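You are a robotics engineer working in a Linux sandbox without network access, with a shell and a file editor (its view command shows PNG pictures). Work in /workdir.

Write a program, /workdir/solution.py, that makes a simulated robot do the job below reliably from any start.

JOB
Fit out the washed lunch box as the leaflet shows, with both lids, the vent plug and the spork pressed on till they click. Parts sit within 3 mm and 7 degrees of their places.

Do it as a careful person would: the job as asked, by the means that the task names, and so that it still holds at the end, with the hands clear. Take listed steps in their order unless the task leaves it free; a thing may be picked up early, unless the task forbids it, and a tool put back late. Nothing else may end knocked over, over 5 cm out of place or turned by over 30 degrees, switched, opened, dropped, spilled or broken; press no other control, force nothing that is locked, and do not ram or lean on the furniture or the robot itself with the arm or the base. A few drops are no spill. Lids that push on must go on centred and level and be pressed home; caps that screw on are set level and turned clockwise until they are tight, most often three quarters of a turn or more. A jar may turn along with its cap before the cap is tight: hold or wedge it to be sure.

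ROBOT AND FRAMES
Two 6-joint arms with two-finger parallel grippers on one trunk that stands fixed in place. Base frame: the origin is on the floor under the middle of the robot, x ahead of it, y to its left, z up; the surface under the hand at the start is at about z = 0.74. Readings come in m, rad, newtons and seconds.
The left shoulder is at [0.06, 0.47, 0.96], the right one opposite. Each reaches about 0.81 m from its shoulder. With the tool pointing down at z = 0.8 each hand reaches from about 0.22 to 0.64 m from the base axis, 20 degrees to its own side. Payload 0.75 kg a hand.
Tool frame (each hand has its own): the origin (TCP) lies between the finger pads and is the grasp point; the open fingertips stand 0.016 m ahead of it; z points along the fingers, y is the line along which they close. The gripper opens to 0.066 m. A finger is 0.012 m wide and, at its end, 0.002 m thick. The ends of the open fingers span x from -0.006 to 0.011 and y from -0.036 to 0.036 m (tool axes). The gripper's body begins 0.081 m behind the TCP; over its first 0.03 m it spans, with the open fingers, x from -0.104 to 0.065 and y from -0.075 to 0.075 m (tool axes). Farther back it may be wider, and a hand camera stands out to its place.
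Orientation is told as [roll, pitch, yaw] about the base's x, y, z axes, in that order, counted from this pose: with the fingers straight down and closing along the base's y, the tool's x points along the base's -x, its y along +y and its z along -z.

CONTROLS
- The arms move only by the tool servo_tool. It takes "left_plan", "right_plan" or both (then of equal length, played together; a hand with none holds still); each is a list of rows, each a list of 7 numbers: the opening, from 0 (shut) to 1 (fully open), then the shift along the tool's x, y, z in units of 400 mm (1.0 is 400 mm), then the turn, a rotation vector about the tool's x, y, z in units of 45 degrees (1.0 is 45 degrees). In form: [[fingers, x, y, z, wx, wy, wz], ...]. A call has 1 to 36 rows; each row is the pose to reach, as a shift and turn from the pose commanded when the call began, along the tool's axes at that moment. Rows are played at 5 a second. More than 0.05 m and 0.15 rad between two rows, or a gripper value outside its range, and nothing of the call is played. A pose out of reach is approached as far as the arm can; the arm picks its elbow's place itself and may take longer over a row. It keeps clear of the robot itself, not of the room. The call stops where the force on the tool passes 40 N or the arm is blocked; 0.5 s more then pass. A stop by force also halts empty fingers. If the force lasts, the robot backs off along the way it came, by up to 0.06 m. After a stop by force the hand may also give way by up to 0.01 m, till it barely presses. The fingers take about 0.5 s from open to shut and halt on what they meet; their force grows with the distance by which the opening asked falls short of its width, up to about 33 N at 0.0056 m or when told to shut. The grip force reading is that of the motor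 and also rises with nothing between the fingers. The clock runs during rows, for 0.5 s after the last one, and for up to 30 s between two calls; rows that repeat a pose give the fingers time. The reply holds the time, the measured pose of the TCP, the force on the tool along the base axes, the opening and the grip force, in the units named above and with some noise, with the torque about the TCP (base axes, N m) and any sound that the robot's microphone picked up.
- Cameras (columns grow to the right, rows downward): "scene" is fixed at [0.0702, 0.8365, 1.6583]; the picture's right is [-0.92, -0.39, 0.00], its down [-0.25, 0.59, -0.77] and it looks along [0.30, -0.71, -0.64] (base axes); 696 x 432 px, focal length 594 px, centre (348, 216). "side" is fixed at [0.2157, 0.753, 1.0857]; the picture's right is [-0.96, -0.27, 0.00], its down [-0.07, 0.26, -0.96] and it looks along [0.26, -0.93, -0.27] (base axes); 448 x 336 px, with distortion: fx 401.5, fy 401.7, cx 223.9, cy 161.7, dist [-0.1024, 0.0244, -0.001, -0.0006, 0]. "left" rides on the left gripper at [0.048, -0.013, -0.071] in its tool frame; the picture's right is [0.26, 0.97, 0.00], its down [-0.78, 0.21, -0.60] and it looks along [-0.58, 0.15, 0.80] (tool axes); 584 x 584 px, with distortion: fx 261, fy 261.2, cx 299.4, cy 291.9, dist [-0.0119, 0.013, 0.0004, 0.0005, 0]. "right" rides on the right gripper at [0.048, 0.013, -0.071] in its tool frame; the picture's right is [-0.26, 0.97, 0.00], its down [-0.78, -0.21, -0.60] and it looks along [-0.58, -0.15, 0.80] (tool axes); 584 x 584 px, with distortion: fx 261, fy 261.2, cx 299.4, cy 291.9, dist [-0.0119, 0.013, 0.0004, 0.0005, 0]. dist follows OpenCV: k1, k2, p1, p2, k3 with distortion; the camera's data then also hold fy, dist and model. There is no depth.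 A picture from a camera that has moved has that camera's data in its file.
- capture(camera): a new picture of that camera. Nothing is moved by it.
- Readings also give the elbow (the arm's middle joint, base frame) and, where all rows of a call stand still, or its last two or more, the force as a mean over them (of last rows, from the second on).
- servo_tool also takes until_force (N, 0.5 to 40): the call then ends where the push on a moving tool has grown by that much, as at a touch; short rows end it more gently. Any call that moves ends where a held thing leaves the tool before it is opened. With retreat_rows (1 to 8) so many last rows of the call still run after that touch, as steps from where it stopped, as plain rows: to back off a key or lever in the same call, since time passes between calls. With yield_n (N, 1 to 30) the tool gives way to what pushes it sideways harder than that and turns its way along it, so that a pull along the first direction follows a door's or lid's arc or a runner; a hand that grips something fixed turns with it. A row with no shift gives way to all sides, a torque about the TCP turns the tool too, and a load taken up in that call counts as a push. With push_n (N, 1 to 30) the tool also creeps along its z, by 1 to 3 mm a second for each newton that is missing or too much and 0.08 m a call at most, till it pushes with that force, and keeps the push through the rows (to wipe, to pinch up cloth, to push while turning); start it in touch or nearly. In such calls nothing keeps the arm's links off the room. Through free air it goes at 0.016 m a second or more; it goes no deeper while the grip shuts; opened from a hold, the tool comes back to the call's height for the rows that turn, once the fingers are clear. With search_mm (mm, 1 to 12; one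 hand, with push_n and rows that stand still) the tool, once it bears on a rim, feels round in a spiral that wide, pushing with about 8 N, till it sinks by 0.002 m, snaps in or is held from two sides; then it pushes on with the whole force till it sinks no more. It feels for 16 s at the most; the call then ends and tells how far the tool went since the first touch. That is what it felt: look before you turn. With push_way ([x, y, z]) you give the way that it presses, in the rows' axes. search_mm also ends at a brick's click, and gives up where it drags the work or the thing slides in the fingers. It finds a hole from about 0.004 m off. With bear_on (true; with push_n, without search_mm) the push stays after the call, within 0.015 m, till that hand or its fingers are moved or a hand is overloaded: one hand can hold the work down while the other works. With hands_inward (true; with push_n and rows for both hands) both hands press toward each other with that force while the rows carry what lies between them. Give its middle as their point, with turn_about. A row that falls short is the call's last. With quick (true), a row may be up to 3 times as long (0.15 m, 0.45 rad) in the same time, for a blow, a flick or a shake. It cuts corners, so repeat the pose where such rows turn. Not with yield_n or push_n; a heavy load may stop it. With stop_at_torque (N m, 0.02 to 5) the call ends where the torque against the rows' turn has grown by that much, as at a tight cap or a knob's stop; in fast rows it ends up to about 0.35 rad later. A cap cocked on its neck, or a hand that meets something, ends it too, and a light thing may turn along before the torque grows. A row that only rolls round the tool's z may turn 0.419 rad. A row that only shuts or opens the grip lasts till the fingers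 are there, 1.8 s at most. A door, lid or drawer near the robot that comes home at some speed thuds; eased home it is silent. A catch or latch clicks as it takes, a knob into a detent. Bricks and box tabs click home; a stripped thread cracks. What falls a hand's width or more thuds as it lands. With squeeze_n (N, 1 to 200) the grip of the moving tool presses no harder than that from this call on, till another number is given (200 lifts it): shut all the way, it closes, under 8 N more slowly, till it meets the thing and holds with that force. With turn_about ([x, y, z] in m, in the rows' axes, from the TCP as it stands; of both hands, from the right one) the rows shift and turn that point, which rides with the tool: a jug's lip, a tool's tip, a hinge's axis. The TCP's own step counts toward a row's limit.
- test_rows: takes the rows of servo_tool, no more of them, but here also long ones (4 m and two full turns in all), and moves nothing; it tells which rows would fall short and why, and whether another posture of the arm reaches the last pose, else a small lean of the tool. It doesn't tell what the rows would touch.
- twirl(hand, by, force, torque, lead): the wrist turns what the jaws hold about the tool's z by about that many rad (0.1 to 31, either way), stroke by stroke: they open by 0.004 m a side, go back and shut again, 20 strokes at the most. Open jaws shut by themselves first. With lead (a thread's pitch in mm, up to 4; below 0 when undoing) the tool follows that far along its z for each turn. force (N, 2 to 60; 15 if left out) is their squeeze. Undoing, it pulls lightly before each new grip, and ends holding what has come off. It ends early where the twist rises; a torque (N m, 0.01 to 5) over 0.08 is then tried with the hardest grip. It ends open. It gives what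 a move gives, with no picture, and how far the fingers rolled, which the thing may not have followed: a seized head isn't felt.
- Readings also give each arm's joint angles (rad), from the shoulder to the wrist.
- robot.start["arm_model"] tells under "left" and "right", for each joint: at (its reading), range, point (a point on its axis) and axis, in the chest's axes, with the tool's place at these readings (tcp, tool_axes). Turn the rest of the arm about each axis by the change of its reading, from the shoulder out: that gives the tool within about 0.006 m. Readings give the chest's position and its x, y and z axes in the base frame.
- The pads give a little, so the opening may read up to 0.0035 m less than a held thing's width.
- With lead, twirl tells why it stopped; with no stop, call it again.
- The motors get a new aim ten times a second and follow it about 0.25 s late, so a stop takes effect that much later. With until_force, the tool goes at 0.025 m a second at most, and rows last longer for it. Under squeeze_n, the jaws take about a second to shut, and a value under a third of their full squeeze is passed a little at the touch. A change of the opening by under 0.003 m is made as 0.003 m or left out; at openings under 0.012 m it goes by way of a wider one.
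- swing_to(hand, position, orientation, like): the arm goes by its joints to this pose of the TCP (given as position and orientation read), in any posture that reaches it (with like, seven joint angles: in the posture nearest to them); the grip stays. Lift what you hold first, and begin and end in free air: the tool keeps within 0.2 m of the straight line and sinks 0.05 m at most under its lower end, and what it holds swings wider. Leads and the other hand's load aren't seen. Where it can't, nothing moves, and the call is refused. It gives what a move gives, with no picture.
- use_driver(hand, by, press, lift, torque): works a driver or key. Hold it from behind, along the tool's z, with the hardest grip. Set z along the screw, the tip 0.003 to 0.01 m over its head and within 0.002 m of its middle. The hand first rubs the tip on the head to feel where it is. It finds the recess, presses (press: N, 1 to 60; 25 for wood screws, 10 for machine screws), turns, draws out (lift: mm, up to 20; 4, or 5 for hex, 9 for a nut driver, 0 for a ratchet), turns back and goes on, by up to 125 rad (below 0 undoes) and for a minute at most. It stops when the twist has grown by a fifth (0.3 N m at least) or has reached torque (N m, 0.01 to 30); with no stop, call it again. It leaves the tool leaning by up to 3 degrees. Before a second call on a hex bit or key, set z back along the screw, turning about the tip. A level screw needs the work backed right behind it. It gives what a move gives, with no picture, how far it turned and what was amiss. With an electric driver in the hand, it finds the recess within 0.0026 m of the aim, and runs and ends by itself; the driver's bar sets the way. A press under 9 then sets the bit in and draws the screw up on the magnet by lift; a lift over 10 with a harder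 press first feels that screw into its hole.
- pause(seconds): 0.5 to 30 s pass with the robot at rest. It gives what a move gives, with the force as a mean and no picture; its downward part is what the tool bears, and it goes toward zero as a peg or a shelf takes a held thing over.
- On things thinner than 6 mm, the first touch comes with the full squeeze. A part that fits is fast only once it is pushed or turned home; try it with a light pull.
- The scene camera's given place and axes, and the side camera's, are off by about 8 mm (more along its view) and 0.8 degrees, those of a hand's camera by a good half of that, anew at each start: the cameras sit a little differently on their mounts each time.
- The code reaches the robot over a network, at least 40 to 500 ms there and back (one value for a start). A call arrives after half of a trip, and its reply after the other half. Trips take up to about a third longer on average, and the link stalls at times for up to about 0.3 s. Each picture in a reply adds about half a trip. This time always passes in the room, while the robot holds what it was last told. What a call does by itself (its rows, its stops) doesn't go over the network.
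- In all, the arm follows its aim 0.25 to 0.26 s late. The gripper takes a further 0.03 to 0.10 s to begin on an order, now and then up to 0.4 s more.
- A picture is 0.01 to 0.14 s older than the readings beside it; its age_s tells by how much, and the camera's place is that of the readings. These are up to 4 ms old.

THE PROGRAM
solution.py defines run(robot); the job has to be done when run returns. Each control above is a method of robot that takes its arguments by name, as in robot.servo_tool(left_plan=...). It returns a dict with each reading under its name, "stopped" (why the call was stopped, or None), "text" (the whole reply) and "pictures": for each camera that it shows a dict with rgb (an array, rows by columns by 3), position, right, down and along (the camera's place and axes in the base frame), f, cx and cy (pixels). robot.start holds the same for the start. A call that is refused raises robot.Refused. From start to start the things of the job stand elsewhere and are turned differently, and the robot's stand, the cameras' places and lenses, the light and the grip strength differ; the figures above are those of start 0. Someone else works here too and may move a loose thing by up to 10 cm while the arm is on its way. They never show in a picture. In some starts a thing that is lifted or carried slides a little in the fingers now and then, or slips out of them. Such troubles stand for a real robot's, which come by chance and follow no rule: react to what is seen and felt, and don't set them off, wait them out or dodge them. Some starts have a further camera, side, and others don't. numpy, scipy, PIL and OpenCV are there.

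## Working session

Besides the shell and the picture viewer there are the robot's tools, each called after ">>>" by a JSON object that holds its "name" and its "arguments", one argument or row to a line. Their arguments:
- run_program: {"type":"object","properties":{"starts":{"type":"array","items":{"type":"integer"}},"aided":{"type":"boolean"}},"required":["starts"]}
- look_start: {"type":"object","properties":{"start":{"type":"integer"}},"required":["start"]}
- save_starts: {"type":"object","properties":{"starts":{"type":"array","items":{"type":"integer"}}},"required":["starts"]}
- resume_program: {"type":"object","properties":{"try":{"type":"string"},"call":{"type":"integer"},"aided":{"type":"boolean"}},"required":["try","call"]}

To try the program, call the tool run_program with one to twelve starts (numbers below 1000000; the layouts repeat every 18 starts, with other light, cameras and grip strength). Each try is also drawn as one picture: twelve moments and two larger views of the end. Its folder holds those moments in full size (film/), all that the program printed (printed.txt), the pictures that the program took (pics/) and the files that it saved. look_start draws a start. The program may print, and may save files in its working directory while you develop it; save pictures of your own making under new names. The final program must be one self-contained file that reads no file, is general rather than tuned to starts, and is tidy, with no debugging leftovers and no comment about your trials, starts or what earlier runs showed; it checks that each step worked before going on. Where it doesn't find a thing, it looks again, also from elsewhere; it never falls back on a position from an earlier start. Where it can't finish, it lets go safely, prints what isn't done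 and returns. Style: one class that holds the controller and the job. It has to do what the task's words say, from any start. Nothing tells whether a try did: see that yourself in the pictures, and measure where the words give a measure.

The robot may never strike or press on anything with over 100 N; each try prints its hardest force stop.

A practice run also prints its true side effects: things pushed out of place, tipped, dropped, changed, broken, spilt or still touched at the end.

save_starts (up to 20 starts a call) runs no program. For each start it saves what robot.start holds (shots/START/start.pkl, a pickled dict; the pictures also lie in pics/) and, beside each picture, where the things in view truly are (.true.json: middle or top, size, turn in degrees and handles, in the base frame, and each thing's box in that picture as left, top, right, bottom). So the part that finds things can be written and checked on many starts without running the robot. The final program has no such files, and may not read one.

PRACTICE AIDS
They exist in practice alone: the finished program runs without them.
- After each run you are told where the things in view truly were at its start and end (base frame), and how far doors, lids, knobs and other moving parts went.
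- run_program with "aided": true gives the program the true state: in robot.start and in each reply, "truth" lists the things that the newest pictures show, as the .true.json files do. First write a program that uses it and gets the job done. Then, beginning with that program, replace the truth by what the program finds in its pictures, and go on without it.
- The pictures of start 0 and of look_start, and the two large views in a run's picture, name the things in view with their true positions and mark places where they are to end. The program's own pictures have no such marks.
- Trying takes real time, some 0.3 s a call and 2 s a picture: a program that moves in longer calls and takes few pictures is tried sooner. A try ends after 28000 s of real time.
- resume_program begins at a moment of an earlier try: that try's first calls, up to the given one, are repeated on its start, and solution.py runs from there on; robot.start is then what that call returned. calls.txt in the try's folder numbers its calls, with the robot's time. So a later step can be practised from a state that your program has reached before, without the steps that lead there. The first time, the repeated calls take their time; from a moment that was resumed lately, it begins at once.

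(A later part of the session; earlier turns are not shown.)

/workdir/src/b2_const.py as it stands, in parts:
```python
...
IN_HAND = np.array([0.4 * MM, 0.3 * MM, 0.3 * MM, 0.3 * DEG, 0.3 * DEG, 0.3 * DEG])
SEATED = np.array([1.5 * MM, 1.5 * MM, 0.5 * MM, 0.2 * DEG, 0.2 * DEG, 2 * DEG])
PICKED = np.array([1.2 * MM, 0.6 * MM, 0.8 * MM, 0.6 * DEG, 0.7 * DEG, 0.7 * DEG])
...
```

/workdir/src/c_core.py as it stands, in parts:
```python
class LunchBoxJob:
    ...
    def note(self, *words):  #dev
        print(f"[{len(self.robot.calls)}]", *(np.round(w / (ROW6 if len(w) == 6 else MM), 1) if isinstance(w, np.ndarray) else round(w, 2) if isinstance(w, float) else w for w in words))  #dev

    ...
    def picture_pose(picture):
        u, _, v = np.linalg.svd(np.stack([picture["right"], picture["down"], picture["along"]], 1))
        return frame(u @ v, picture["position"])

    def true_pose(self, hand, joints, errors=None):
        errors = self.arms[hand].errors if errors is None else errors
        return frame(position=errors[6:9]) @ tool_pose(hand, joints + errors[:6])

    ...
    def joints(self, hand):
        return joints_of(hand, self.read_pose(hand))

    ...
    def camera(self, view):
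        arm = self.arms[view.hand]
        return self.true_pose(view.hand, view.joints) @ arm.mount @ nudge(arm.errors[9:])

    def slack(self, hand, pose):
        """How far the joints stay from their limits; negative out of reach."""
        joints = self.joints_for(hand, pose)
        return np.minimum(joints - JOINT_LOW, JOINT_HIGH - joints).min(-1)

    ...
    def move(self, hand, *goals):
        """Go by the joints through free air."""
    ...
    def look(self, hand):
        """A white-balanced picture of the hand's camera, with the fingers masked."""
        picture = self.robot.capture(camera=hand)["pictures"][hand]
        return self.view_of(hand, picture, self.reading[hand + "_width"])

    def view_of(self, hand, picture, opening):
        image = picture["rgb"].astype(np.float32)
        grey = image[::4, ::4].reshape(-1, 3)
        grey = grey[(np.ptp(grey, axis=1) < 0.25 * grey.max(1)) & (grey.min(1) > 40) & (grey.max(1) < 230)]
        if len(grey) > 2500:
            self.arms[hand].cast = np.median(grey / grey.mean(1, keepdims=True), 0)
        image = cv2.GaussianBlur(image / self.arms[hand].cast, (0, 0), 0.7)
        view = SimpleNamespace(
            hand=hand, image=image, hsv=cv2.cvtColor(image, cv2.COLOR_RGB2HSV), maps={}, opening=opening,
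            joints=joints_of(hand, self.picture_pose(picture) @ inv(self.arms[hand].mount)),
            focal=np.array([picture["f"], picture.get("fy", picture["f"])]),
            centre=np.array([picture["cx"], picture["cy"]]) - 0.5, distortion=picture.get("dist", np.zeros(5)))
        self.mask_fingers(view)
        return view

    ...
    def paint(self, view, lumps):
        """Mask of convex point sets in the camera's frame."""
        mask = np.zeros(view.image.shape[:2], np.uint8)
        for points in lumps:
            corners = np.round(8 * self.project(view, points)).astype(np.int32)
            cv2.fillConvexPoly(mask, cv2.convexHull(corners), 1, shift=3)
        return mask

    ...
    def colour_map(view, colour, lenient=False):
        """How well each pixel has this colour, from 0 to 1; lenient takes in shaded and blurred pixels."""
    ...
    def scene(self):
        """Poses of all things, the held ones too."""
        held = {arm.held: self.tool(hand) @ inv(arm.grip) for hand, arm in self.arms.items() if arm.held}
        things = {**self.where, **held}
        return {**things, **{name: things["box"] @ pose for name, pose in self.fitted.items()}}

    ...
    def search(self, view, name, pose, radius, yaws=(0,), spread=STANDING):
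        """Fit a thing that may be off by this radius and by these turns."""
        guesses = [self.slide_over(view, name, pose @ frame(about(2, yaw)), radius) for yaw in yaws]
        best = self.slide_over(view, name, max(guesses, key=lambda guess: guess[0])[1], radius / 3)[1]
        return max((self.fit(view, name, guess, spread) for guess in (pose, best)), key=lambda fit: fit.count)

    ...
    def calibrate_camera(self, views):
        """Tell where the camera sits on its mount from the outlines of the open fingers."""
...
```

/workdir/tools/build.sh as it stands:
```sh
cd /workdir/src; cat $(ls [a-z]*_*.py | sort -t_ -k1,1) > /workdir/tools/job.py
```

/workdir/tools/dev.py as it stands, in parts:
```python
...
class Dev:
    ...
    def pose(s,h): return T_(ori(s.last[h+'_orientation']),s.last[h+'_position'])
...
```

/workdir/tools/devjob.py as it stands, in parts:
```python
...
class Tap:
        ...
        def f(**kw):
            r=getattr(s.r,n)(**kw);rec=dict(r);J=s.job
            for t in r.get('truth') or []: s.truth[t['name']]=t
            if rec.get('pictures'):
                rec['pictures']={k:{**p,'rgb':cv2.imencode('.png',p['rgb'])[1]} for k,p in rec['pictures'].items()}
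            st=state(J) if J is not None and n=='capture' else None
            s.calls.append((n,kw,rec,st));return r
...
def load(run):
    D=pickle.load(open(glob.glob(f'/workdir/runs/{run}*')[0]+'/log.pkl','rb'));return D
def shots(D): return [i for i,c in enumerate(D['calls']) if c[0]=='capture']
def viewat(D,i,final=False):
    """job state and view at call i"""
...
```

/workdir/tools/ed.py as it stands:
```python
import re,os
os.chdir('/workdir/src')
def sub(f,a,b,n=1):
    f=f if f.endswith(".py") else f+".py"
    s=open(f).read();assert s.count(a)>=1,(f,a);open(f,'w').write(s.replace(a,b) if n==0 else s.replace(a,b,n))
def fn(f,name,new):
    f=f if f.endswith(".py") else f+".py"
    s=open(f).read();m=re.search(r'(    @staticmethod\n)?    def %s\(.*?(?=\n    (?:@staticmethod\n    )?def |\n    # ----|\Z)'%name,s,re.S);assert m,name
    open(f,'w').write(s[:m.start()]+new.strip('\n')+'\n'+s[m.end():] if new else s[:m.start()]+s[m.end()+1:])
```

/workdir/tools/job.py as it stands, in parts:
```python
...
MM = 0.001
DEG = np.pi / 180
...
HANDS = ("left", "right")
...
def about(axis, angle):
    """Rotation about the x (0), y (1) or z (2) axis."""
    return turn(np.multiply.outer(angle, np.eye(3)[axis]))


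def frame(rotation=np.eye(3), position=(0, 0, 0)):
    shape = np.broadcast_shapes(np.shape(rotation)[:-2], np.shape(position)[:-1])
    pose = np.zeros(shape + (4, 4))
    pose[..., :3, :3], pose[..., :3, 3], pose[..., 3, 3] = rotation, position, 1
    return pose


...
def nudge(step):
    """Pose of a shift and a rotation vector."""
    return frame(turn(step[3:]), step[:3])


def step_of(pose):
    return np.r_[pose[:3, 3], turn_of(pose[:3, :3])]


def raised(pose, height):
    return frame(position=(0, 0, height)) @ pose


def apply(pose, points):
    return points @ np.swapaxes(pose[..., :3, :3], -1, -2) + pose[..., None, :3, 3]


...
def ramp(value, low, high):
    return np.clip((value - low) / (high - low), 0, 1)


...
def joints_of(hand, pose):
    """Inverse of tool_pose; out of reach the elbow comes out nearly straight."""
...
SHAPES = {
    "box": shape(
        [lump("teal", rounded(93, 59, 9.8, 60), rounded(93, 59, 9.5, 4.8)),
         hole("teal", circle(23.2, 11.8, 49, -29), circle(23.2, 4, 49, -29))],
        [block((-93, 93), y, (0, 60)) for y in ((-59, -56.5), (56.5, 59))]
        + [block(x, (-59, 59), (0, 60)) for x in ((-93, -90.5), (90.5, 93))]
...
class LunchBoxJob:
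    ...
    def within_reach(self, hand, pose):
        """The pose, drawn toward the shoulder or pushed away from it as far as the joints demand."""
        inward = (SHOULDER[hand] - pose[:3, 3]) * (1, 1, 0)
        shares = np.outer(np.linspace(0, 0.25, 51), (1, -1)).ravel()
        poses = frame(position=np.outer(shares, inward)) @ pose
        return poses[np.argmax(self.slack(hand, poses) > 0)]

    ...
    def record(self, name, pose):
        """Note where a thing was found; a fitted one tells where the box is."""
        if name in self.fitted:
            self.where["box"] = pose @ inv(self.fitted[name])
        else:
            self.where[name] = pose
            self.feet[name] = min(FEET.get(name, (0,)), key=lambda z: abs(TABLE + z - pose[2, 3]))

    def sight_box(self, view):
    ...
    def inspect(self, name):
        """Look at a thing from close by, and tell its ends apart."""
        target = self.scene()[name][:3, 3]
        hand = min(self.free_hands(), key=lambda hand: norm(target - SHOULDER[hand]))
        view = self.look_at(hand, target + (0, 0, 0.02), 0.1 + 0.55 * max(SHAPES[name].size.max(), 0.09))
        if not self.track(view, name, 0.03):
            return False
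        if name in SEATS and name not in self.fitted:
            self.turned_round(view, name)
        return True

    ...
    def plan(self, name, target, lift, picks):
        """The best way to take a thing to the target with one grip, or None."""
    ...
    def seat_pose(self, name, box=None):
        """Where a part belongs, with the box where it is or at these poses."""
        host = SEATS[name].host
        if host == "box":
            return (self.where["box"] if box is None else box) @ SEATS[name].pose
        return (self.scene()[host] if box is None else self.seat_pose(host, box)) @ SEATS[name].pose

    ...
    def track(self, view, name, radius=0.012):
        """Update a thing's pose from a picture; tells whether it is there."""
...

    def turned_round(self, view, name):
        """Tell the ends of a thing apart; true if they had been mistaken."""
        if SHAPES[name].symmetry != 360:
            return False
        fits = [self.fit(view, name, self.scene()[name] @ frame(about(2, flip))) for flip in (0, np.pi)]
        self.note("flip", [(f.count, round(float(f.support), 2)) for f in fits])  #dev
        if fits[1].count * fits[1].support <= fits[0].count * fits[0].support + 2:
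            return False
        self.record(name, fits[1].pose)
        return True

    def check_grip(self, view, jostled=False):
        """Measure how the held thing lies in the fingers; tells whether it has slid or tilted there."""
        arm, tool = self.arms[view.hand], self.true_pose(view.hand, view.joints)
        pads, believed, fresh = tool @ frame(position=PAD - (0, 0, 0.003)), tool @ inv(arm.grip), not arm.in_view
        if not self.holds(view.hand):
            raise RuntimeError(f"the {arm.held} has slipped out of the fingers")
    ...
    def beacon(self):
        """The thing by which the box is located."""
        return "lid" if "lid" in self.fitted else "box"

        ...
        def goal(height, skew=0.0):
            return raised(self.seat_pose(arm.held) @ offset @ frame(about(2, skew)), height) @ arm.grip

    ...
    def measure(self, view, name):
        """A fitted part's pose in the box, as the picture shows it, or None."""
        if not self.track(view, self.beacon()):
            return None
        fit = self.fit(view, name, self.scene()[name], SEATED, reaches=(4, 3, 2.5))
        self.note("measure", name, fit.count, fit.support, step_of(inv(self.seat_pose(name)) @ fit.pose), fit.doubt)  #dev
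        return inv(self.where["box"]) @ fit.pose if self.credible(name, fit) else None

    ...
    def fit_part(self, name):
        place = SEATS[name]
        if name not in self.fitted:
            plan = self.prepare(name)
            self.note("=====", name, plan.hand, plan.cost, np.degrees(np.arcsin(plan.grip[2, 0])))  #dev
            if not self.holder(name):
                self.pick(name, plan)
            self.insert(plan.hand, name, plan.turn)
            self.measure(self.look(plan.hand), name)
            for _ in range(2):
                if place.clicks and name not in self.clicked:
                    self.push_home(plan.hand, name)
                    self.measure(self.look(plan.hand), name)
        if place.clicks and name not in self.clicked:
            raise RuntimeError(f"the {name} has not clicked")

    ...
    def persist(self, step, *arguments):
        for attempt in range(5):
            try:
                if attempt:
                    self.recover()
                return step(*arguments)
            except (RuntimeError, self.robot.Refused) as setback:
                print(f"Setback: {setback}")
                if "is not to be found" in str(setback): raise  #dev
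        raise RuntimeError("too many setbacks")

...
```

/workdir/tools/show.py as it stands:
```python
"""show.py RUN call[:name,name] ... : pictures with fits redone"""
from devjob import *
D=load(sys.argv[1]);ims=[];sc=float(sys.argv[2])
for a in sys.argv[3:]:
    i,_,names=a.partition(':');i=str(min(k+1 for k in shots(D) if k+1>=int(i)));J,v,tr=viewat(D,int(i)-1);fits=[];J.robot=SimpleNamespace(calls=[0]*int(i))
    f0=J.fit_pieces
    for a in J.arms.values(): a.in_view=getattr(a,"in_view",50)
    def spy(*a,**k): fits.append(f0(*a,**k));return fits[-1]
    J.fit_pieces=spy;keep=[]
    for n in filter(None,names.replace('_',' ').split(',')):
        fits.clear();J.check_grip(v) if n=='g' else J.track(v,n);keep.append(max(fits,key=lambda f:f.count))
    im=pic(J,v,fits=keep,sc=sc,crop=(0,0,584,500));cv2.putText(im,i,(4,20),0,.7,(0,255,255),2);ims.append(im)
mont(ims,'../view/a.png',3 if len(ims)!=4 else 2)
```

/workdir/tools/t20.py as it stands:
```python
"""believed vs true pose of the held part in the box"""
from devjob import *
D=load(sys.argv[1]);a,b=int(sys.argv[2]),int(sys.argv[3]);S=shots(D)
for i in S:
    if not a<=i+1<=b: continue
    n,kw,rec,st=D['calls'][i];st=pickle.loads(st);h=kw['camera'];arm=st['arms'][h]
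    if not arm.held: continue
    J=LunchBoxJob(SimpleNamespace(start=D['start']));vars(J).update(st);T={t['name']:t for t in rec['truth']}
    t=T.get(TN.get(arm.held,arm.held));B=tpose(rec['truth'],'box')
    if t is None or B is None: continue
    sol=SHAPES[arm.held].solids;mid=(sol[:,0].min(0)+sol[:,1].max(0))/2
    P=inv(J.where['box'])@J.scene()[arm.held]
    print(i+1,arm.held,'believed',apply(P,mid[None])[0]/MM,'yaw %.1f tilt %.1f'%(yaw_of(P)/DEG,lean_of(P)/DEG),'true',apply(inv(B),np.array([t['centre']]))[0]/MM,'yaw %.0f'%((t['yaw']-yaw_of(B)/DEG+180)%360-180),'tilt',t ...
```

```bash
cd /workdir/tools; cat > /tmp/e2.py <<'E'
from ed import *
sub('c_core','''            joints=joints_of(hand, self.picture_pose(picture) @ inv(self.arms[hand].mount)),
''','''            joints=self.joints(hand),
''')
sub('c_core','''        return self.view_of(hand, picture, self.reading[hand + "_width"])

    def view_of(self, hand, picture, opening):
''','''        return self.view_of(hand, picture, self.reading[hand + "_width"])  #dev

    def view_of(self, hand, picture, opening):  #dev
        opening = self.reading[hand + "_width"]
''')
E
PYTHONPATH=. python /tmp/e2.py; sh build.sh; cat > v5.py <<'E'
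"""redo the survey's calibration offline"""
from devjob import *
for run in sys.argv[1:]:
    D=load(run);S=shots(D)[:20];J=LunchBoxJob(SimpleNamespace(start=D['start']));J.robot=SimpleNamespace(calls=[]);J.note=lambda *a:None
    def view(i):
        n,kw,rec,st=D['calls'][i];J.reading=pickle.loads(st)['reading'];h=kw['camera'];p=dict(rec['pictures'][h]);p['rgb']=cv2.imdecode(p['rgb'],1);return J.view_of(h,p,0)
    V=[view(i) for i in S[:4]];J.calibrate_camera(V);V+=[view(i) for i in S[4:8]];J.calibrate_camera(V[4:])
    for v in V: J.sight_box(v)
    for i in S[8:]: J.sight_box(view(i))
    for K,label in ((J,'new'),):
      for h in HANDS:
        P=np.array([K.true_pose(h,s.joints)@K.arms[h].mount@nudge(K.arms[h].errors[9:])@s.box for s in K.sightings if s.hand==h])
        print(run,label,h,len(P),'mean',P[:,:3,3].mean(0)/MM,'sd',np.round(P[:,:3,3].std(0)/MM,2).tolist(),'joint',K.arms[h].errors[:6]/DEG)
    st=pickle.loads(D['calls'][shots(D)[20]][3]);K=LunchBoxJob(SimpleNamespace(start=D['start']));vars(K).update(st)
    for h in HANDS:
        P=np.array([K.true_pose(h,s.joints)@K.arms[h].mount@nudge(K.arms[h].errors[9:])@s.box for s in K.sightings if s.hand==h])
        print(run,'old',h,len(P),'mean',P[:,:3,3].mean(0)/MM,'sd',np.round(P[:,:3,3].std(0)/MM,2).tolist(),'joint',K.arms[h].errors[:6]/DEG)
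E
python v5.py 021_start5 021_start8 021_start2
```

```text
021_start5 new left 10 mean [510.7 -42.6 738.7] sd [3.36, 2.5, 3.31] joint [ 0.7  0.   0.3 -2.  -1.   2.3]
021_start5 new right 10 mean [508.7 -43.7 739.9] sd [0.43, 0.88, 0.68] joint [-0.1  0.1 -0.2  0.9 -1.1 -1.9]
021_start5 old left 10 mean [510.7 -42.8 738.9] sd [3.26, 2.39, 3.17] joint [ 0.6 -0.1  0.4 -2.  -0.9  2.2]
021_start5 old right 10 mean [508.1 -42.6 740.1] sd [0.45, 0.71, 0.71] joint [-0.1  0.1 -0.2  0.9 -1.1 -1.8]
021_start8 new left 9 mean [502.  -90.6 739.8] sd [1.7, 0.78, 0.51] joint [-0.6  0.  -0.   1.  -2.2  2.3]
021_start8 new right 10 mean [501.5 -90.5 740.2] sd [0.53, 0.67, 1.04] joint [ 0.1 -0.1  0.5 -1.  -1.7 -1.8]
021_start8 old left 9 mean [501.6 -90.  739.7] sd [1.55, 1.09, 0.62] joint [-0.5 -0.1  0.1  0.9 -2.3  2.5]
021_start8 old right 10 mean [501.1 -90.4 739.9] sd [0.47, 0.65, 0.86] joint [ 0.1 -0.   0.4 -1.  -1.5 -1.9]
021_start2 new left 7 mean [ 602.3 -103.4  740. ] sd [0.4, 0.34, 0.45] joint [-0.2  0.1 -0.1  1.5  1.9  1.3]
021_start2 new right 9 mean [ 603.2 -103.5  738.9] sd [3.34, 0.66, 2.54] joint [-0.9 -0.1  0.   3.4  1.9 -1.1]
021_start2 old left 7 mean [ 601.5 -103.   739.8] sd [0.4, 0.65, 0.59] joint [-0.2  0.2 -0.1  1.4  1.7  1.5]
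021_start2 old right 9 mean [ 603.  -102.9  739.1] sd [3.48, 0.48, 2.46] joint [-0.8 -0.1 -0.   3.4  1.9 -1.1]
```

```bash
cd /workdir/tools; cat > v6.py <<'E'
from devjob import *
def cover(J,v,name,pose):
    sf=inv(J.camera(v))@pose;P=SHAPES[name].pieces
    return J.paint(v,[apply(sf,p.points) for p in P if p.colour==P[0].colour]).astype(np.float32)
for run in sys.argv[1:]:
    D=load(run)
    for i in shots(D)[20:]:
        st=pickle.loads(D['calls'][i][3]);h=D['calls'][i][1]['camera'];J=None
        for name in ('long divider','spork','lid'):
            if name not in st['where'] or st['arms'][h].held or norm(st['arms'][h].goal[:2,3]-st['where'][name][:2,3])>.07: continue
            if J is None: J,v,tr=viewat(D,i);J.note=lambda *a:None
            if not J.track(v,name,.03): continue
            fits=[J.fit(v,name,J.scene()[name]@frame(about(2,f))) for f in (0,np.pi)]
            ev=(2*ramp(J.colour_map(v,SHAPES[name].pieces[0].colour,True),.1,.6)-1)*(1-v.fingers)
            a,b=[cover(J,v,name,f.pose) for f in fits];c=cover(J,v,name,fits[0].pose@frame(about(2,np.pi)))
            print(run,i+1,name,'h %.0f'%(st['arms'][h].goal[2,3]/MM-740),[(f.count,round(f.support,2)) for f in fits],'ev %.0f of %.0f; same pose %.0f of %.0f'%(((a-b)*ev).sum(),(abs(a-b)*(1-v.fingers)).sum(),((a-c)*ev).sum(),(abs(a-c)*(1-v.fingers)).sum()))
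E
python v6.py 021_start5 021_start0 021_start1 021_start2 021_start8 020_start3 | sed 's/np.float64//g' | head -60
```

```text
021_start5 218 long divider h 122 [(141, 0.89), (130, 0.84)] ev 134 of 276; same pose 88 of 221
021_start5 222 long divider h 81 [(126, 0.89), (97, 0.7)] ev 469 of 600; same pose 463 of 583
021_start5 239 long divider h 112 [(150, 0.91), (142, 0.89)] ev 37 of 198; same pose 40 of 187
021_start5 243 long divider h 80 [(115, 0.9), (97, 0.78)] ev 262 of 555; same pose 286 of 544
021_start5 414 lid h 153 [(640, 0.93), (526, 0.78)] ev 2563 of 2871; same pose 2557 of 2863
021_start5 418 lid h 60 [(563, 0.89), (479, 0.72)] ev 4057 of 4763; same pose 4032 of 4687
021_start5 574 spork h 138 [(155, 0.93), (66, 0.4)] ev 1967 of 3198; same pose 2026 of 3302
021_start5 578 spork h 62 [(155, 0.86), (56, 0.26)] ev 1770 of 5127; same pose 1751 of 5127
021_start0 80 spork h 138 [(174, 0.92), (79, 0.43)] ev 2481 of 3941; same pose 2621 of 4087
021_start0 259 long divider h 123 [(174, 0.91), (152, 0.81)] ev 340 of 532; same pose 337 of 491
021_start0 263 long divider h 78 [(183, 0.82), (179, 0.76)] ev 508 of 964; same pose 557 of 889
021_start0 417 lid h 154 [(633, 0.99), (517, 0.84)] ev 2175 of 2681; same pose 2163 of 2673
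021_start0 421 lid h 63 [(536, 0.87), (417, 0.77)] ev 5219 of 6345; same pose 5259 of 6300
021_start0 509 spork h 139 [(172, 0.93), (74, 0.43)] ev 2388 of 3663; same pose 2478 of 3767
021_start0 513 spork h 62 [(209, 0.91), (116, 0.49)] ev 5840 of 7142; same pose 5531 of 7385
021_start1 52 long divider h 120 [(135, 0.89), (130, 0.89)] ev 50 of 161; same pose 58 of 145
021_start1 54 long divider h 123 [(152, 0.89), (143, 0.87)] ev 59 of 224; same pose 69 of 196
021_start1 56 long divider h 112 [(142, 0.9), (136, 0.89)] ev 35 of 146; same pose 42 of 128
021_start1 60 long divider h 89 [(133, 0.87), (124, 0.82)] ev 179 of 288; same pose 189 of 249
021_start1 257 long divider h 123 [(149, 0.9), (134, 0.82)] ev 175 of 345; same pose 185 of 321
021_start1 261 long divider h 78 [(166, 0.9), (153, 0.82)] ev 347 of 622; same pose 329 of 583
021_start2 53 long divider h 120 [(148, 0.89), (139, 0.86)] ev 116 of 183; same pose 121 of 170
021_start2 55 long divider h 122 [(166, 0.89), (154, 0.85)] ev 210 of 297; same pose 210 of 259
021_start2 57 long divider h 113 [(146, 0.88), (138, 0.85)] ev 92 of 172; same pose 90 of 145
021_start2 61 long divider h 84 [(90, 0.89), (83, 0.82)] ev 94 of 173; same pose 98 of 130
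021_start2 303 long divider h 123 [(151, 0.87), (141, 0.82)] ev 223 of 312; same pose 221 of 271
021_start2 307 long divider h 81 [(150, 0.86), (94, 0.5)] ev 1278 of 1571; same pose 1255 of 1499
021_start2 457 lid h 154 [(523, 0.97), (439, 0.76)] ev 2500 of 2922; same pose 2508 of 2898
021_start2 461 lid h 63 [(501, 0.83), (405, 0.63)] ev 5151 of 5959; same pose 5141 of 5858
021_start8 78 spork h 138 [(179, 0.93), (82, 0.44)] ev 2516 of 4053; same pose 2633 of 4277
021_start8 82 long divider h 119 [(141, 0.89), (134, 0.88)] ev 74 of 154; same pose 80 of 138
021_start8 84 long divider h 122 [(155, 0.89), (149, 0.88)] ev 139 of 206; same pose 132 of 185
021_start8 86 long divider h 113 [(129, 0.88), (128, 0.86)] ev 82 of 111; same pose 83 of 110
021_start8 90 long divider h 85 [(87, 0.92), (78, 0.82)] ev 126 of 168; same pose 124 of 156
021_start8 284 long divider h 124 [(138, 0.85), (130, 0.82)] ev 154 of 188; same pose 157 of 181
021_start8 288 long divider h 80 [(141, 0.84), (99, 0.55)] ev 973 of 1152; same pose 977 of 1115
021_start8 445 lid h 154 [(653, 0.97), (559, 0.79)] ev 2327 of 3068; same pose 2325 of 3054
021_start8 449 lid h 62 [(523, 0.92), (429, 0.69)] ev 5242 of 6289; same pose 5196 of 6120
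020_start3 80 spork h 138 [(171, 0.93), (78, 0.44)] ev 2170 of 3591; same pose 2182 of 3701
```

```bash
cd /workdir/tools; cat > /tmp/e3.py <<'E'
from ed import *
fn('f_hand','turned_round','''    def turned_round(self, view, name):
        """Tell the ends of a part apart by where its colour shows; true if they had been mistaken."""
        if SHAPES[name].symmetry != 360 or name == "box":
            return False
        pieces, pose = SHAPES[name].pieces, self.scene()[name]
        flipped = self.fit(view, name, pose @ frame(about(2, np.pi))).pose
        evidence = (2 * ramp(self.colour_map(view, pieces[0].colour, True), 0.1, 0.6) - 1) * (1 - view.fingers)
        scores = [np.sum(evidence * self.paint(view, [apply(inv(self.camera(view)) @ each, piece.points)
                                                      for piece in pieces if piece.colour == pieces[0].colour]))
                  for each in (pose, flipped)]
        self.note("flip", float(scores[0] - scores[1]))  #dev
        if scores[1] < scores[0] + 10:
            return False
        self.record(name, flipped)
        return True
''')
fn('f_hand','measure','''    def measure(self, hand, name):
        """How a part that was let go lies off its place, as a shift and a turn; None if it is not there.
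        A divider may have jammed in its guides, and is looked at from the side."""
        arm, jams = self.arms[hand], [(0, 0)]
        if name in DIVIDERS:
            seat = self.seat_pose(name)
            poses = frame(position=np.outer((-0.06, 0.06), seat[:3, 1]) + (0, 0, 0.02)) @ arm.goal
            self.move(hand, self.within_reach(hand, poses[self.slack(hand, poses).argmax()]))
            jams += [(height, tilt) for height in (3, 6, 9, 12, 16) for tilt in (0, -5, 5)]
        view = self.look(hand)
        if not self.track(view, self.beacon()):
            raise RuntimeError(f"the {self.beacon()} is not where it was")
        seat = self.seat_pose(name)
        fits = [self.fit(view, name, raised(seat, height * MM) @ frame(about(1, tilt * DEG)),
                         GUIDED if name in DIVIDERS else SEATED, reaches=(4, 3, 2.5)) for height, tilt in jams]
        if name not in DIVIDERS:
            fits.append(self.search(view, name, seat, 0.015, spread=SEATED * (4, 4, 1, 1, 1, 3)))
        fit = max(fits, key=lambda fit: fit.merit * (1.15 if fit is fits[0] else 1))
        self.note("measure", name, fits[0].count, fits[0].support, fit.count, fit.support, step_of(inv(seat) @ fit.pose), fit.doubt)  #dev
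        return step_of(inv(seat) @ fit.pose) if fit.support > 0.4 and fit.count >= 12 else None
''')
sub('b2_const','SEATED = ','''GUIDED = np.array([0.7 * MM, 0.4 * MM, 1.0 * MM, 0.7 * DEG, 1.5 * DEG, 0.3 * DEG])
SEATED = ''')
sub('g_job','''self.measure(self.look(plan.hand), name)''','''self.measure(plan.hand, name)''',0)
sub('g_job','range(5)','range(7)')
E
PYTHONPATH=. python /tmp/e3.py; sh build.sh
```

```text
(no output)
```

>>> {"name": "run_program", "arguments": {
  "starts": [1,2,3,4,7,8,9,10,11,12,13,14],
  "aided": true
}}

```text
start 1: the simulator could not run this start; take another

start 2: the program ran to its end; ended at 1099 s after 713 calls; force stops 0; side effects: none; picture: runs/022_start2/film.png
truly, at the start (base frame, m): lunch box middle [0.607, -0.106, 0.77], turned -121.0 degrees; dressing pot middle [0.376, -0.021, 0.76], turned -137.0 degrees; long divider middle [0.631, 0.086, 0.774], turned -87.0 degrees; short divider middle [0.59, 0.084, 0.774], turned -87.0 degrees; ice pack middle [0.574, 0.25, 0.751], turned -72.0 degrees; dressing pot lid middle [0.398, -0.104, 0.746], turned -46.0 degrees; lunch box lid middle [0.582, -0.369, 0.757], turned -178.0 degrees; vent plug middle [0.406, 0.086, 0.75], turned 156.0 degrees; spork middle [0.427, -0.27, 0.757], turned -71.0 degrees; spork rest middle [0.425, -0.265, 0.746], turned -71.0 degrees
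truly, at the end (base frame, m): lunch box middle [0.431, -0.004, 0.77], turned -166.0 degrees; dressing pot middle [0.377, 0.013, 0.764], turned -147.0 degrees; long divider middle [0.42, -0.006, 0.768], turned -76.0 degrees; short divider middle [0.382, -0.016, 0.768], turned 14.0 degrees; ice pack middle [0.472, 0.006, 0.755], turned -166.0 degrees; dressing pot lid middle [0.377, 0.013, 0.782], turned 15.0 degrees; lunch box lid middle [0.431, -0.004, 0.811], turned -166.0 degrees; vent plug middle [0.439, -0.039, 0.815], turned 151.0 degrees; spork middle [0.422, 0.031, 0.81], turned -166.0 degrees; juice jug middle [0.42, 0.557, 0.774], turned -90.0 degrees; dust cover middle [0.595, 0.575, 0.778], turned -90.0 degrees; spork rest middle [0.426, -0.267, 0.746], turned -71.0 degrees; juicer motor base middle [0.53, 0.775, 0.779], turned -90.0 degrees
Setback: the fingers did not close on the spork
Setback: the fingers did not close on the spork
Setback: the spork does not lie as expected
Setback: the fingers did not close on the spork
Setback: the fingers did not close on the spork
The lunch box is fitted out.

start 3: the program did not end by itself; ended at 86 s after 48 calls; force stops 0; side effects: none; picture: runs/022_start3/film.png
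truly, at the start (base frame, m): lunch box middle [0.454, -0.036, 0.77], turned -108.0 degrees; dressing pot middle [0.373, 0.369, 0.76], turned -39.0 degrees; long divider middle [0.552, 0.197, 0.774], turned -103.0 degrees; short divider middle [0.512, 0.206, 0.774], turned -103.0 degrees; ice pack middle [0.33, 0.14, 0.751], turned 114.0 degrees; dressing pot lid middle [0.605, 0.077, 0.746], turned -67.0 degrees; lunch box lid middle [0.557, -0.306, 0.757], turned -60.0 degrees; vent plug middle [0.621, -0.026, 0.75], turned 4.0 degrees; spork middle [0.319, -0.212, 0.757], turned -106.0 degrees; spork rest middle [0.32, -0.207, 0.746], turned -106.0 degrees; peg rack middle [0.533, 0.201, 0.755], turned -103.0 degrees
truly, at the end (base frame, m): lunch box middle [0.454, -0.036, 0.77], turned -108.0 degrees; dressing pot middle [0.373, 0.369, 0.76], turned -39.0 degrees; long divider middle [0.552, 0.197, 0.774], turned -103.0 degrees; short divider middle [0.512, 0.206, 0.774], turned -103.0 degrees; ice pack middle [0.33, 0.14, 0.751], turned 114.0 degrees; dressing pot lid middle [0.605, 0.077, 0.746], turned -67.0 degrees; lunch box lid middle [0.557, -0.306, 0.757], turned -60.0 degrees; vent plug middle [0.621, -0.026, 0.75], turned 4.0 degrees; spork middle [0.319, -0.212, 0.757], turned -106.0 degrees; spork rest middle [0.32, -0.207, 0.746], turned -106.0 degrees; juice jug middle [0.37, 0.556, 0.774], turned -90.0 degrees; dust cover middle [0.545, 0.575, 0.778], turned -90.0 degrees; peg rack middle [0.533, 0.201, 0.755], turned -103.0 degrees; leaflet middle [0.792, -0.072, 0.873], turned -87.0 degrees

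start 4: the simulator could not run this start; take another

start 7: the simulator could not run this start; take another

start 8: the simulator could not run this start; take another

start 9: the simulator could not run this start; take another

start 10: the program ran to its end; ended at 1070 s after 658 calls; force stops 0; side effects: none; picture: runs/022_start10/film.png
truly, at the start (base frame, m): lunch box middle [0.509, -0.091, 0.77], turned -179.0 degrees; dressing pot middle [0.318, 0.125, 0.76], turned 62.0 degrees; long divider middle [0.577, 0.12, 0.774], turned -104.0 degrees; short divider middle [0.537, 0.129, 0.774], turned -104.0 degrees; ice pack middle [0.428, 0.322, 0.751], turned 163.0 degrees; dressing pot lid middle [0.329, 0.021, 0.746], turned -21.0 degrees; lunch box lid middle [0.481, -0.3, 0.757], turned -88.0 degrees; vent plug middle [0.36, -0.051, 0.75], turned -153.0 degrees; spork middle [0.326, -0.249, 0.757], turned -78.0 degrees; spork rest middle [0.325, -0.244, 0.746], turned -78.0 degrees; peg rack middle [0.559, 0.124, 0.755], turned -104.0 degrees
truly, at the end (base frame, m): lunch box middle [0.375, 0.014, 0.77], turned -151.0 degrees; dressing pot middle [0.317, 0.016, 0.764], turned 56.0 degrees; long divider middle [0.365, 0.009, 0.768], turned -61.0 degrees; short divider middle [0.331, -0.009, 0.768], turned -151.0 degrees; ice pack middle [0.411, 0.034, 0.755], turned -150.0 degrees; dressing pot lid middle [0.317, 0.016, 0.782], turned -32.0 degrees; lunch box lid middle [0.375, 0.014, 0.811], turned -151.0 degrees; vent plug middle [0.35, -0.046, 0.814], turned 76.0 degrees; spork middle [0.326, -0.249, 0.757], turned -78.0 degrees; juice jug middle [0.37, 0.556, 0.774], turned -90.0 degrees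; dust cover middle [0.545, 0.575, 0.778], turned -90.0 degrees; spork rest middle [0.325, -0.244, 0.746], turned -78.0 degrees
Setback: the ice pack does not line up with its place
Setback: the plug has not clicked
Setback: the plug has not clicked
Setback: the plug has not clicked
Setback: the plug has not clicked
Setback: the plug has not clicked
Setback: the plug has not clicked
Setback: the plug has not clicked
Given up, too many setbacks. Not done: spork

start 11: the simulator could not run this start; take another

start 12: the simulator could not run this start; take another

start 13: the simulator could not run this start; take another

start 14: the simulator could not run this start; take another
```

```bash
free -m; df -h /workdir /tmp | cat; du -sh /workdir/runs; ls /workdir/runs/022_start3 /workdir/runs/022_start2; ls -d /workdir/runs/022*; cat /workdir/runs/022_start3/printed.txt | tail; tail -5 /workdir/runs/022_start3/calls.txt | cut -c1-200; nproc; cat /sys/fs/cgroup/memory.max /sys/fs/cgroup/memory.events 2>/dev/null
```

```text
               total        used        free      shared  buff/cache   available
Mem:            3984         298        3762          13          96        3686
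Swap:              0           0           0
Filesystem      Size  Used Avail Use% Mounted on
/dev/vda        252G  3.7G   78G   5% /
/dev/vda        252G  3.7G   78G   5% /
2.2G	/workdir/runs
/workdir/runs/022_start2:
calls.txt
film
film.png
full.txt
log.pkl
pics
printed.txt
solution.py

/workdir/runs/022_start3:
calls.txt
film
film.png
full.txt
pics
printed.txt
solution.py
/workdir/runs/022_start1
/workdir/runs/022_start10
/workdir/runs/022_start11
/workdir/runs/022_start12
/workdir/runs/022_start13
/workdir/runs/022_start14
/workdir/runs/022_start2
/workdir/runs/022_start3
/workdir/runs/022_start4
/workdir/runs/022_start7
/workdir/runs/022_start8
/workdir/runs/022_start9
44 79.0 s capture
45 81.9 s servo_tool
46 82.0 s capture
47 85.4 s servo_tool
48 85.5 s capture
2
```

```bash
cd /workdir; grep -E "MARK|measure|Setback|SLID|BLOCKED|TRUE|=====|sunk|closed" runs/022_start2/full.txt | cut -c1-140
```

```text
MARK survey 50
[95] closed 37.2 [-0.6 -0.   1.7] -0.15 33.4
[128] closed 44.0 [ 0.8 -0.  -0.2] 0.25 32.7
[165] closed 2.4 [0.5 0.  0.5] -2.23 32.7
MARK arrange 184
[187] ===== pot left 0.92 -5.0
[199] closed 36.8 [ 0.1  0.  -0.4] -0.28 32.9
[229] sunk 0.84 [ 2.3  0.7  0.6  0.4 -0.2 -0.1]
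[233] measure pot 145 0.84 145 0.84 [0.  0.4 0.7 0.  0.  0.2] [0.1 0.2 0.2 0.2 0.2 1.4]
TRUE pot [ 48.7 -29.6   4. ] 18 tilt 0 [0.744, 0.784]
MARK pot 234
[237] ===== pot lid right 0.71 -5.0
[249] closed 44.0 [-4.4 -0.  -1.7] 0.14 32.4
[266] grip pot lid 82 0.76 [1.1 0.2 1.1 0.2 0.2 0. ] -0.75 SLID
[273] sunk 1.96 [ 0.7 -0.8  1.7  0.4  0.5 -0.2]
[281] measure pot lid 63 0.68 63 0.68 [-0.5 -1.   0.3  0.   0.  -0.8] [0.1 0.2 0.4 0.2 0.2 1.4]
[295] measure pot lid 60 0.71 60 0.71 [-0.  -1.2 -0.2  0.   0.1 -0.2] [0.1 0.2 0.4 0.2 0.2 1.3]
TRUE pot lid [ 49.  -29.7  36. ] 180 tilt 0 [0.776, 0.788]
MARK pot lid 296
[299] ===== long divider left 5.27 -30.0
[313] closed 8.0 [-1.2  0.  -0.2] 0.52 32.7
[349] sunk 9.73 [-1.  -0.2  9.5 -0.7 -0.2 -0.4]
[354] measure long divider 85 0.46 85 0.46 [ 0.6  0.4 -0.1 -0.1  0.9  0. ] [0.5 0.2 0.5 0.3 0.4 0.2]
TRUE long divider [11.4  0.1  4. ] 90 tilt 0 [0.744, 0.792]
MARK long divider 355
[357] ===== short divider left 4.55 -20.0
[368] closed 2.0 [-1.5  0.  -0.8] 0.13 33.3
[402] sunk 8.9 [-0.4  1.2  8.8  0.7 -0.1  0.1]
[407] measure short divider 63 0.81 63 0.81 [ 0.9 -0.3  0.2 -0.4  0.6  0.3] [0.4 0.2 0.5 0.3 0.4 0.1]
TRUE short divider [50.4 -0.2  4. ] -179 tilt 0 [0.744, 0.792]
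MARK short divider 408
[410] ===== ice pack left 4.11 -20.0
[424] closed 41.2 [-0.  -0.  -0.6] 0.42 33.1
[428] grip ice pack 52 0.21 [ 0.1  0.6  0.3 -0.1 -0.3 -1.1] -0.5 SLID
[451] sunk 1.32 [-1.3  2.8  0.2  1.1  0.4  0.2]
[455] measure ice pack 165 0.8 165 0.8 [-0.4  1.1 -0.3  0.2  0.   0.6] [0.1 0.1 0.3 0.1 0.2 0.1]
TRUE ice pack [-42.2   0.2   4. ] 0 tilt 0 [0.744, 0.766]
MARK ice pack 456
[459] ===== lid right 0.88 -15.0
[472] closed 13.2 [-2.1  0.  -1.6] -0.71 33.1
[493] sunk 2.07 [-1.  -0.3  1.3  0.3 -0.3 -0. ]
[501] measure lid 572 0.86 572 0.86 [-0. -0. -0.  0. -0.  0.] [0.1 0.  0.1 0.1 0.1 0.1]
TRUE lid [ 0.  0. 54.] 0 tilt 0 [0.794, 0.828]
MARK lid 502
[505] ===== plug left 1.99 -20.0
[517] closed 18.4 [-0.5 -0.   0.1] -0.24 33.1
[536] sunk 3.75 [ 1.4  0.2  3.6  0.2 -0.8  0.1]
[544] measure plug 59 0.97 59 0.97 [ 0.1  0.1 -0.4  0.  -0.   0.7] [0.1 0.3 0.4 0.2 0.2 1.8]
TRUE plug [-0.3 36.1 11. ] -43 tilt 1 [0.805, 0.825]
MARK plug 545
[548] ===== spork right 4.25 20.0
[561] closed 14.8 [ 0.2 -0.  -0.6] -0.09 33.7
Setback: the fingers did not close on the spork
[568] ===== spork right 4.26 20.0
[587] closed 14.8 [ 0.7  0.  -1.7] 0.26 33.2
Setback: the fingers did not close on the spork
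[594] ===== spork right 4.36 20.0
Setback: the spork does not lie as expected
[605] ===== spork right 4.34 20.0
[618] closed 14.8 [-0.6  0.  -1.3] -0.21 32.8
Setback: the fingers did not close on the spork
[625] ===== spork right 4.32 20.0
[639] closed 14.8 [ 0.9 -0.  -1.8] -0.33 33.2
Setback: the fingers did not close on the spork
[646] ===== spork right 4.35 20.0
[660] closed 12.0 [ 1.2  0.  -2.3] 0.05 33.3
[662] grip spork 66 0.56 [-0.3 -1.4 -2.4  0.1  0.7  0.3] 0.75 SLID
[665] grip spork 54 0.46 [ 0.1 -0.2 -0.3  0.1  0.2 -0.2] 0.75 SLID
[685] sunk 3.45 [ 0.7 -0.2  1.9  0.8 -1.1  0.2]
[694] measure spork 132 0.86 132 0.86 [ 1.8 -0.8  0.1  0.   0.  -0. ] [0.1 0.1 0.5 0.2 0.2 0.1]
[710] measure spork 88 0.98 88 0.98 [-0.2 -0.4  0.   0.   0.  -0.1] [0.1 0.1 0.5 0.2 0.2 0.1]
TRUE spork [  0.3 -36.1  10. ] 0 tilt 0 [0.804, 0.815]
MARK spork 711
```

```bash
dmesg 2>/dev/null | grep -i -E "oom|killed" | tail -5; cat /workdir/runs/022_start1/printed.txt | tail -3; ls /workdir/runs/022_start1; cd /workdir; grep -E "MARK|measure|Setback|SLID|BLOCKED|TRUE|=====|sunk|closed" runs/022_start10/full.txt | cut -c1-140 | tail -42
```

```text
full.txt
pics
printed.txt
solution.py
[275] ===== long divider left 0.72 -10.0
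[286] closed 7.9 [ 0.3  0.  -0.4] 0.1 33.0
[317] sunk 9.58 [ 0.4 -0.   9.4  0.1 -0.1 -0.1]
[322] measure long divider 78 0.68 78 0.68 [0.4 0.  0.6 0.6 0.6 0.2] [0.3 0.2 0.4 0.3 0.4 0.2]
TRUE long divider [11.7  0.2  4. ] 91 tilt 0 [0.744, 0.792]
MARK long divider 323
[325] ===== short divider left 2.33 0.0
[338] closed 2.2 [-0.5  0.   2.5] -0.38 32.8
[368] sunk 14.8 [ 0.3  0.3 14.7  0.2  0.2  0.2]
[373] measure short divider 49 0.83 49 0.83 [-0.  -0.  -0.4  0.4 -0.5  0.1] [0.4 0.3 0.7 0.3 0.5 0.2]
TRUE short divider [48.8 -0.7  4. ] 1 tilt 0 [0.744, 0.792]
MARK short divider 374
[376] ===== ice pack left 0.92 0.0
[387] closed 41.0 [-0.4  0.  -0.3] -0.04 32.9
[425] sunk 8.93 [-0.4  2.   8.   1.1 -0.   0. ]
[425] BLOCKED
Setback: the ice pack does not line up with its place
[459] ===== ice pack left 0.89 0.0
[487] sunk -0.4 [-0.1  1.6 -0.7 -0.3 -0.3  0.1]
[491] measure ice pack 162 0.84 162 0.84 [ 0.1  0.7 -0.6 -0.1 -0.1  0.5] [0.1 0.1 0.3 0.2 0.2 0.1]
TRUE ice pack [-42.1   0.4   4. ] 0 tilt 0 [0.744, 0.766]
MARK ice pack 492
[495] ===== lid right 0.54 -10.0
[507] closed 13.1 [ 1.   0.  -0.5] -0.04 32.4
[527] sunk 2.82 [-0.4 -1.1  1.9 -0.3  0.4  0. ]
[535] measure lid 469 0.82 469 0.82 [-0.  -0.  -0.   0.1 -0.  -0. ] [0.1 0.  0.1 0.1 0.1 0.1]
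[552] measure lid 514 0.91 514 0.91 [-0.  -0.  -0.   0.1  0.   0. ] [0.1 0.  0.1 0.1 0.1 0.1]
TRUE lid [ 0.  0. 54.] 0 tilt 0 [0.794, 0.828]
MARK lid 553
[555] ===== plug right 0.12 -5.0
[566] closed 18.4 [-0.5  0.  -1.4] 0.1 32.7
[582] sunk 5.07 [ 1.4 -0.4  5.  -0.2 -0.1 -0. ]
[591] measure plug 0 0.0 0 0.0 [ 0.  0.  0.  0.  0. -0.] [1.5 1.5 0.5 0.2 0.2 2. ]
[606] measure plug 0 0.0 0 0.0 [-0.  0.  0.  0. -0.  0.] [1.5 1.5 0.5 0.2 0.2 2. ]
[630] measure plug 0 0.0 0 0.0 [-0. -0. -0.  0. -0.  0.] [1.5 1.5 0.5 0.2 0.2 2. ]
Setback: the plug has not clicked
Setback: the plug has not clicked
Setback: the plug has not clicked
Setback: the plug has not clicked
Setback: the plug has not clicked
Setback: the plug has not clicked
Setback: the plug has not clicked
```

```bash
cd /workdir; awk -F'[][]' '$2>=555 && $2<=592' runs/022_start10/full.txt | cut -c1-150; cd tools; python t20.py 022_start10 560 600;  python show.py 022_start10 1.0 568:g 571:g 576:g 582:g 591:lid 606:lid
```

```text
[555] track plug 44 0.96 [ 0.5 -0.3  0.2  0.1 -0.1  0. ] [0.1 0.1 0.7 0.3 0.3 1. ] -0.5 
[555] ===== plug right 0.12 -5.0
[559] track plug 53 0.96 [-0.2 -0.1 -0.2 -0.1  0.1 -0. ] [0.3 0.1 0.6 0.3 0.3 1. ] -0.35 
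[560]     down [-0.4 -0.4 -6.1 -0.3  0.  -0.2] [0.2, 0.8, 0.0]
[561]     down [ 0.2  0.1 -1.6  0.  -0.2 -0.1] [-0.2, 0.4, 0.8]
[561]   lowered 2 [ 0.2  0.1 -1.6  0.  -0.2 -0.1]
[562]     down [-0.3 -0.6 -6.9 -0.  -0.  -0. ] [-0.1, -0.2, 1.5]
[563]     down [-0.3 -0.4 -3.9 -0.1 -0.1 -0. ] [0.2, 0.1, 1.4]
[564]     down [-0.4 -0.8 -1.4 -0.1 -0.1 -0. ] [-0.1, -0.2, 1.0]
[564]   lowered 3 [-0.4 -0.8 -1.4 -0.1 -0.1 -0. ]
[566] closed 18.4 [-0.5  0.  -1.4] 0.1 32.7
[568] grip plug 37 0.95 [-0.4 -0.3  0.9 -0.1 -0.1  0. ] -0.4 
[570] grip plug 37 0.95 [-0.   0.1  0.2 -0.  -0.   0. ] -0.55 
[570] track lid 425 0.84 [-0.1 -0.   0.3 -0.2  0.   0.1] [0.1 0.  0.1 0.1 0.1 0.1] -0.2 wide
[571]     down [-0.2 -1.1 -7.5  0.4  0.1  0.1] [0.0, -1.9, 1.1]
[572]     down [ 0.1 -0.2 -1.2  0.3  0.1  0. ] [-1.1, 0.8, -0.1]
[572]   lowered 2 [ 0.1 -0.2 -1.2  0.3  0.1  0. ]
[573] grip plug 37 0.95 [ 0.   0.1  0.2 -0.  -0.1  0. ] -0.43 
[573] track lid 433 0.88 [-0.2 -0.   0.5 -0.1  0.1  0.1] [0.1 0.  0.1 0.1 0.1 0.1] -0.17 
[573] line up 30.0 [ 0.2 -0.1 -0.8  0.4  0.1  0.1]
[573]   lowered 0 [ 0.2 -0.1 -0.8  0.4  0.1  0.1]
[574]     down [-0.7 -0.8 -6.7  0.4  0.1  0.2] [1.0, 1.4, 0.9]
[575]     down [-0.4 -0.4 -3.   0.4  0.1  0.2] [1.4, 0.8, 1.5]
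[576]     down [-0.1  0.  -0.5  0.4  0.1  0.2] [1.2, 1.3, 1.1]
[576]   lowered 3 [-0.1  0.  -0.5  0.4  0.1  0.2]
[577] grip plug 37 0.95 [ 0.1  0.1  0.2 -0.  -0.   0. ] -0.34 
[577] track lid 426 0.85 [ 0.1 -0.  -0.2  0.1 -0.  -0.1] [0.1 0.  0.1 0.1 0.1 0. ] -0.22 wide
[577] line up 14.0 [-0.3 -0.1 -0.7  0.3  0.   0. ]
[577]   lowered 0 [-0.3 -0.1 -0.7  0.3  0.   0. ]
[578]     down [ -0.2   0.3 -18.1   0.6  -0.1  -0.1] [-0.7, -1.5, 0.4]
[579]     down [ -0.6   0.  -16.1   0.4   0.   -0.1] [-0.1, 0.9, 1.3]
[580]     down [ -0.8   0.  -13.9   0.3   0.1   0. ] [0.9, 0.9, 2.7]
[581]     down [ -1.4  -0.4 -13.    0.2   0.2   0. ] [0.3, -0.4, 5.7]
[582] grip plug 36 0.92 [ 0.3  0.1  0.1 -0.1 -0.1  0. ] -0.15 
[582] sunk 5.07 [ 1.4 -0.4  5.  -0.2 -0.1 -0. ]
[583]   press [ -1.3  -0.4 -12.4   0.1   0.1   0.1] [0.8, 1.1, 12.3]
[584]   press [ -1.2  -0.3 -12.1   0.1   0.1   0.1] [1.6, 1.8, 14.1]
[585]   press [ -1.3   0.  -11.7   0.1  -0.    0.1] [-1.9, -2.3, 17.9]
[586]   press [ -1.1   0.1 -11.4   0.2  -0.1   0.2] [0.3, -0.1, 19.4]
[587]   press [ -1.1   0.2 -11.3   0.2  -0.1   0.2] [0.4, 0.7, 22.7]
[590] snaps 0
[591] track lid 447 0.86 [-0.7 -0.8 -0.5 -0.  -0.1  0.1] [0.1 0.  0.1 0.1 0.1 0.1] -0.16 
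[591] measure plug 0 0.0 0 0.0 [ 0.  0.  0.  0.  0. -0.] [1.5 1.5 0.5 0.2 0.2 2. ]
568 plug believed [149.2  70.2  44.1] yaw -149.4 tilt 0.5 true [148.4  69.8  40. ] yaw -4 tilt 0 box [375.  14.] -151
570 plug believed [  0.4  35.7 124.5] yaw -179.7 tilt 0.2 true [  1.   34.9 121. ] yaw -34 tilt 1 box [375.  14.] -151
573 plug believed [ -0.   35.8 110.2] yaw 180.0 tilt 0.3 true [  0.2  35.4 106. ] yaw -35 tilt 1 box [375.  14.] -151
577 plug believed [-0.1 36.  93.5] yaw 179.8 tilt 0.4 true [ 0.2 35.4 90. ] yaw -35 tilt 1 box [375.  14.] -151
582 plug believed [-1.4 36.3 84. ] yaw 180.0 tilt 0.2 true [-1.2 35.  80. ] yaw -35 tilt 0 box [375.  14.] -151
[568] grip plug 37 0.95 [-0.4 -0.3  0.9 -0.1 -0.1  0. ] -0.4 
[573] grip plug 37 0.95 [ 0.   0.1  0.2 -0.  -0.1  0. ] -0.43 
[577] grip plug 37 0.95 [ 0.1  0.1  0.2 -0.  -0.   0. ] -0.34 
[582] grip plug 36 0.92 [ 0.3  0.1  0.1 -0.1 -0.1  0. ] -0.15 
[591] track lid 447 0.86 [-0.7 -0.8 -0.5 -0.  -0.1  0.1] [0.1 0.  0.1 0.1 0.1 0.1] -0.16 
[606] track lid 407 0.84 [ 0.4  0.8 -1.2 -0.   0.1  0. ] [0.1 0.  0.1 0.1 0.1 0.1] -0.05 wide
```

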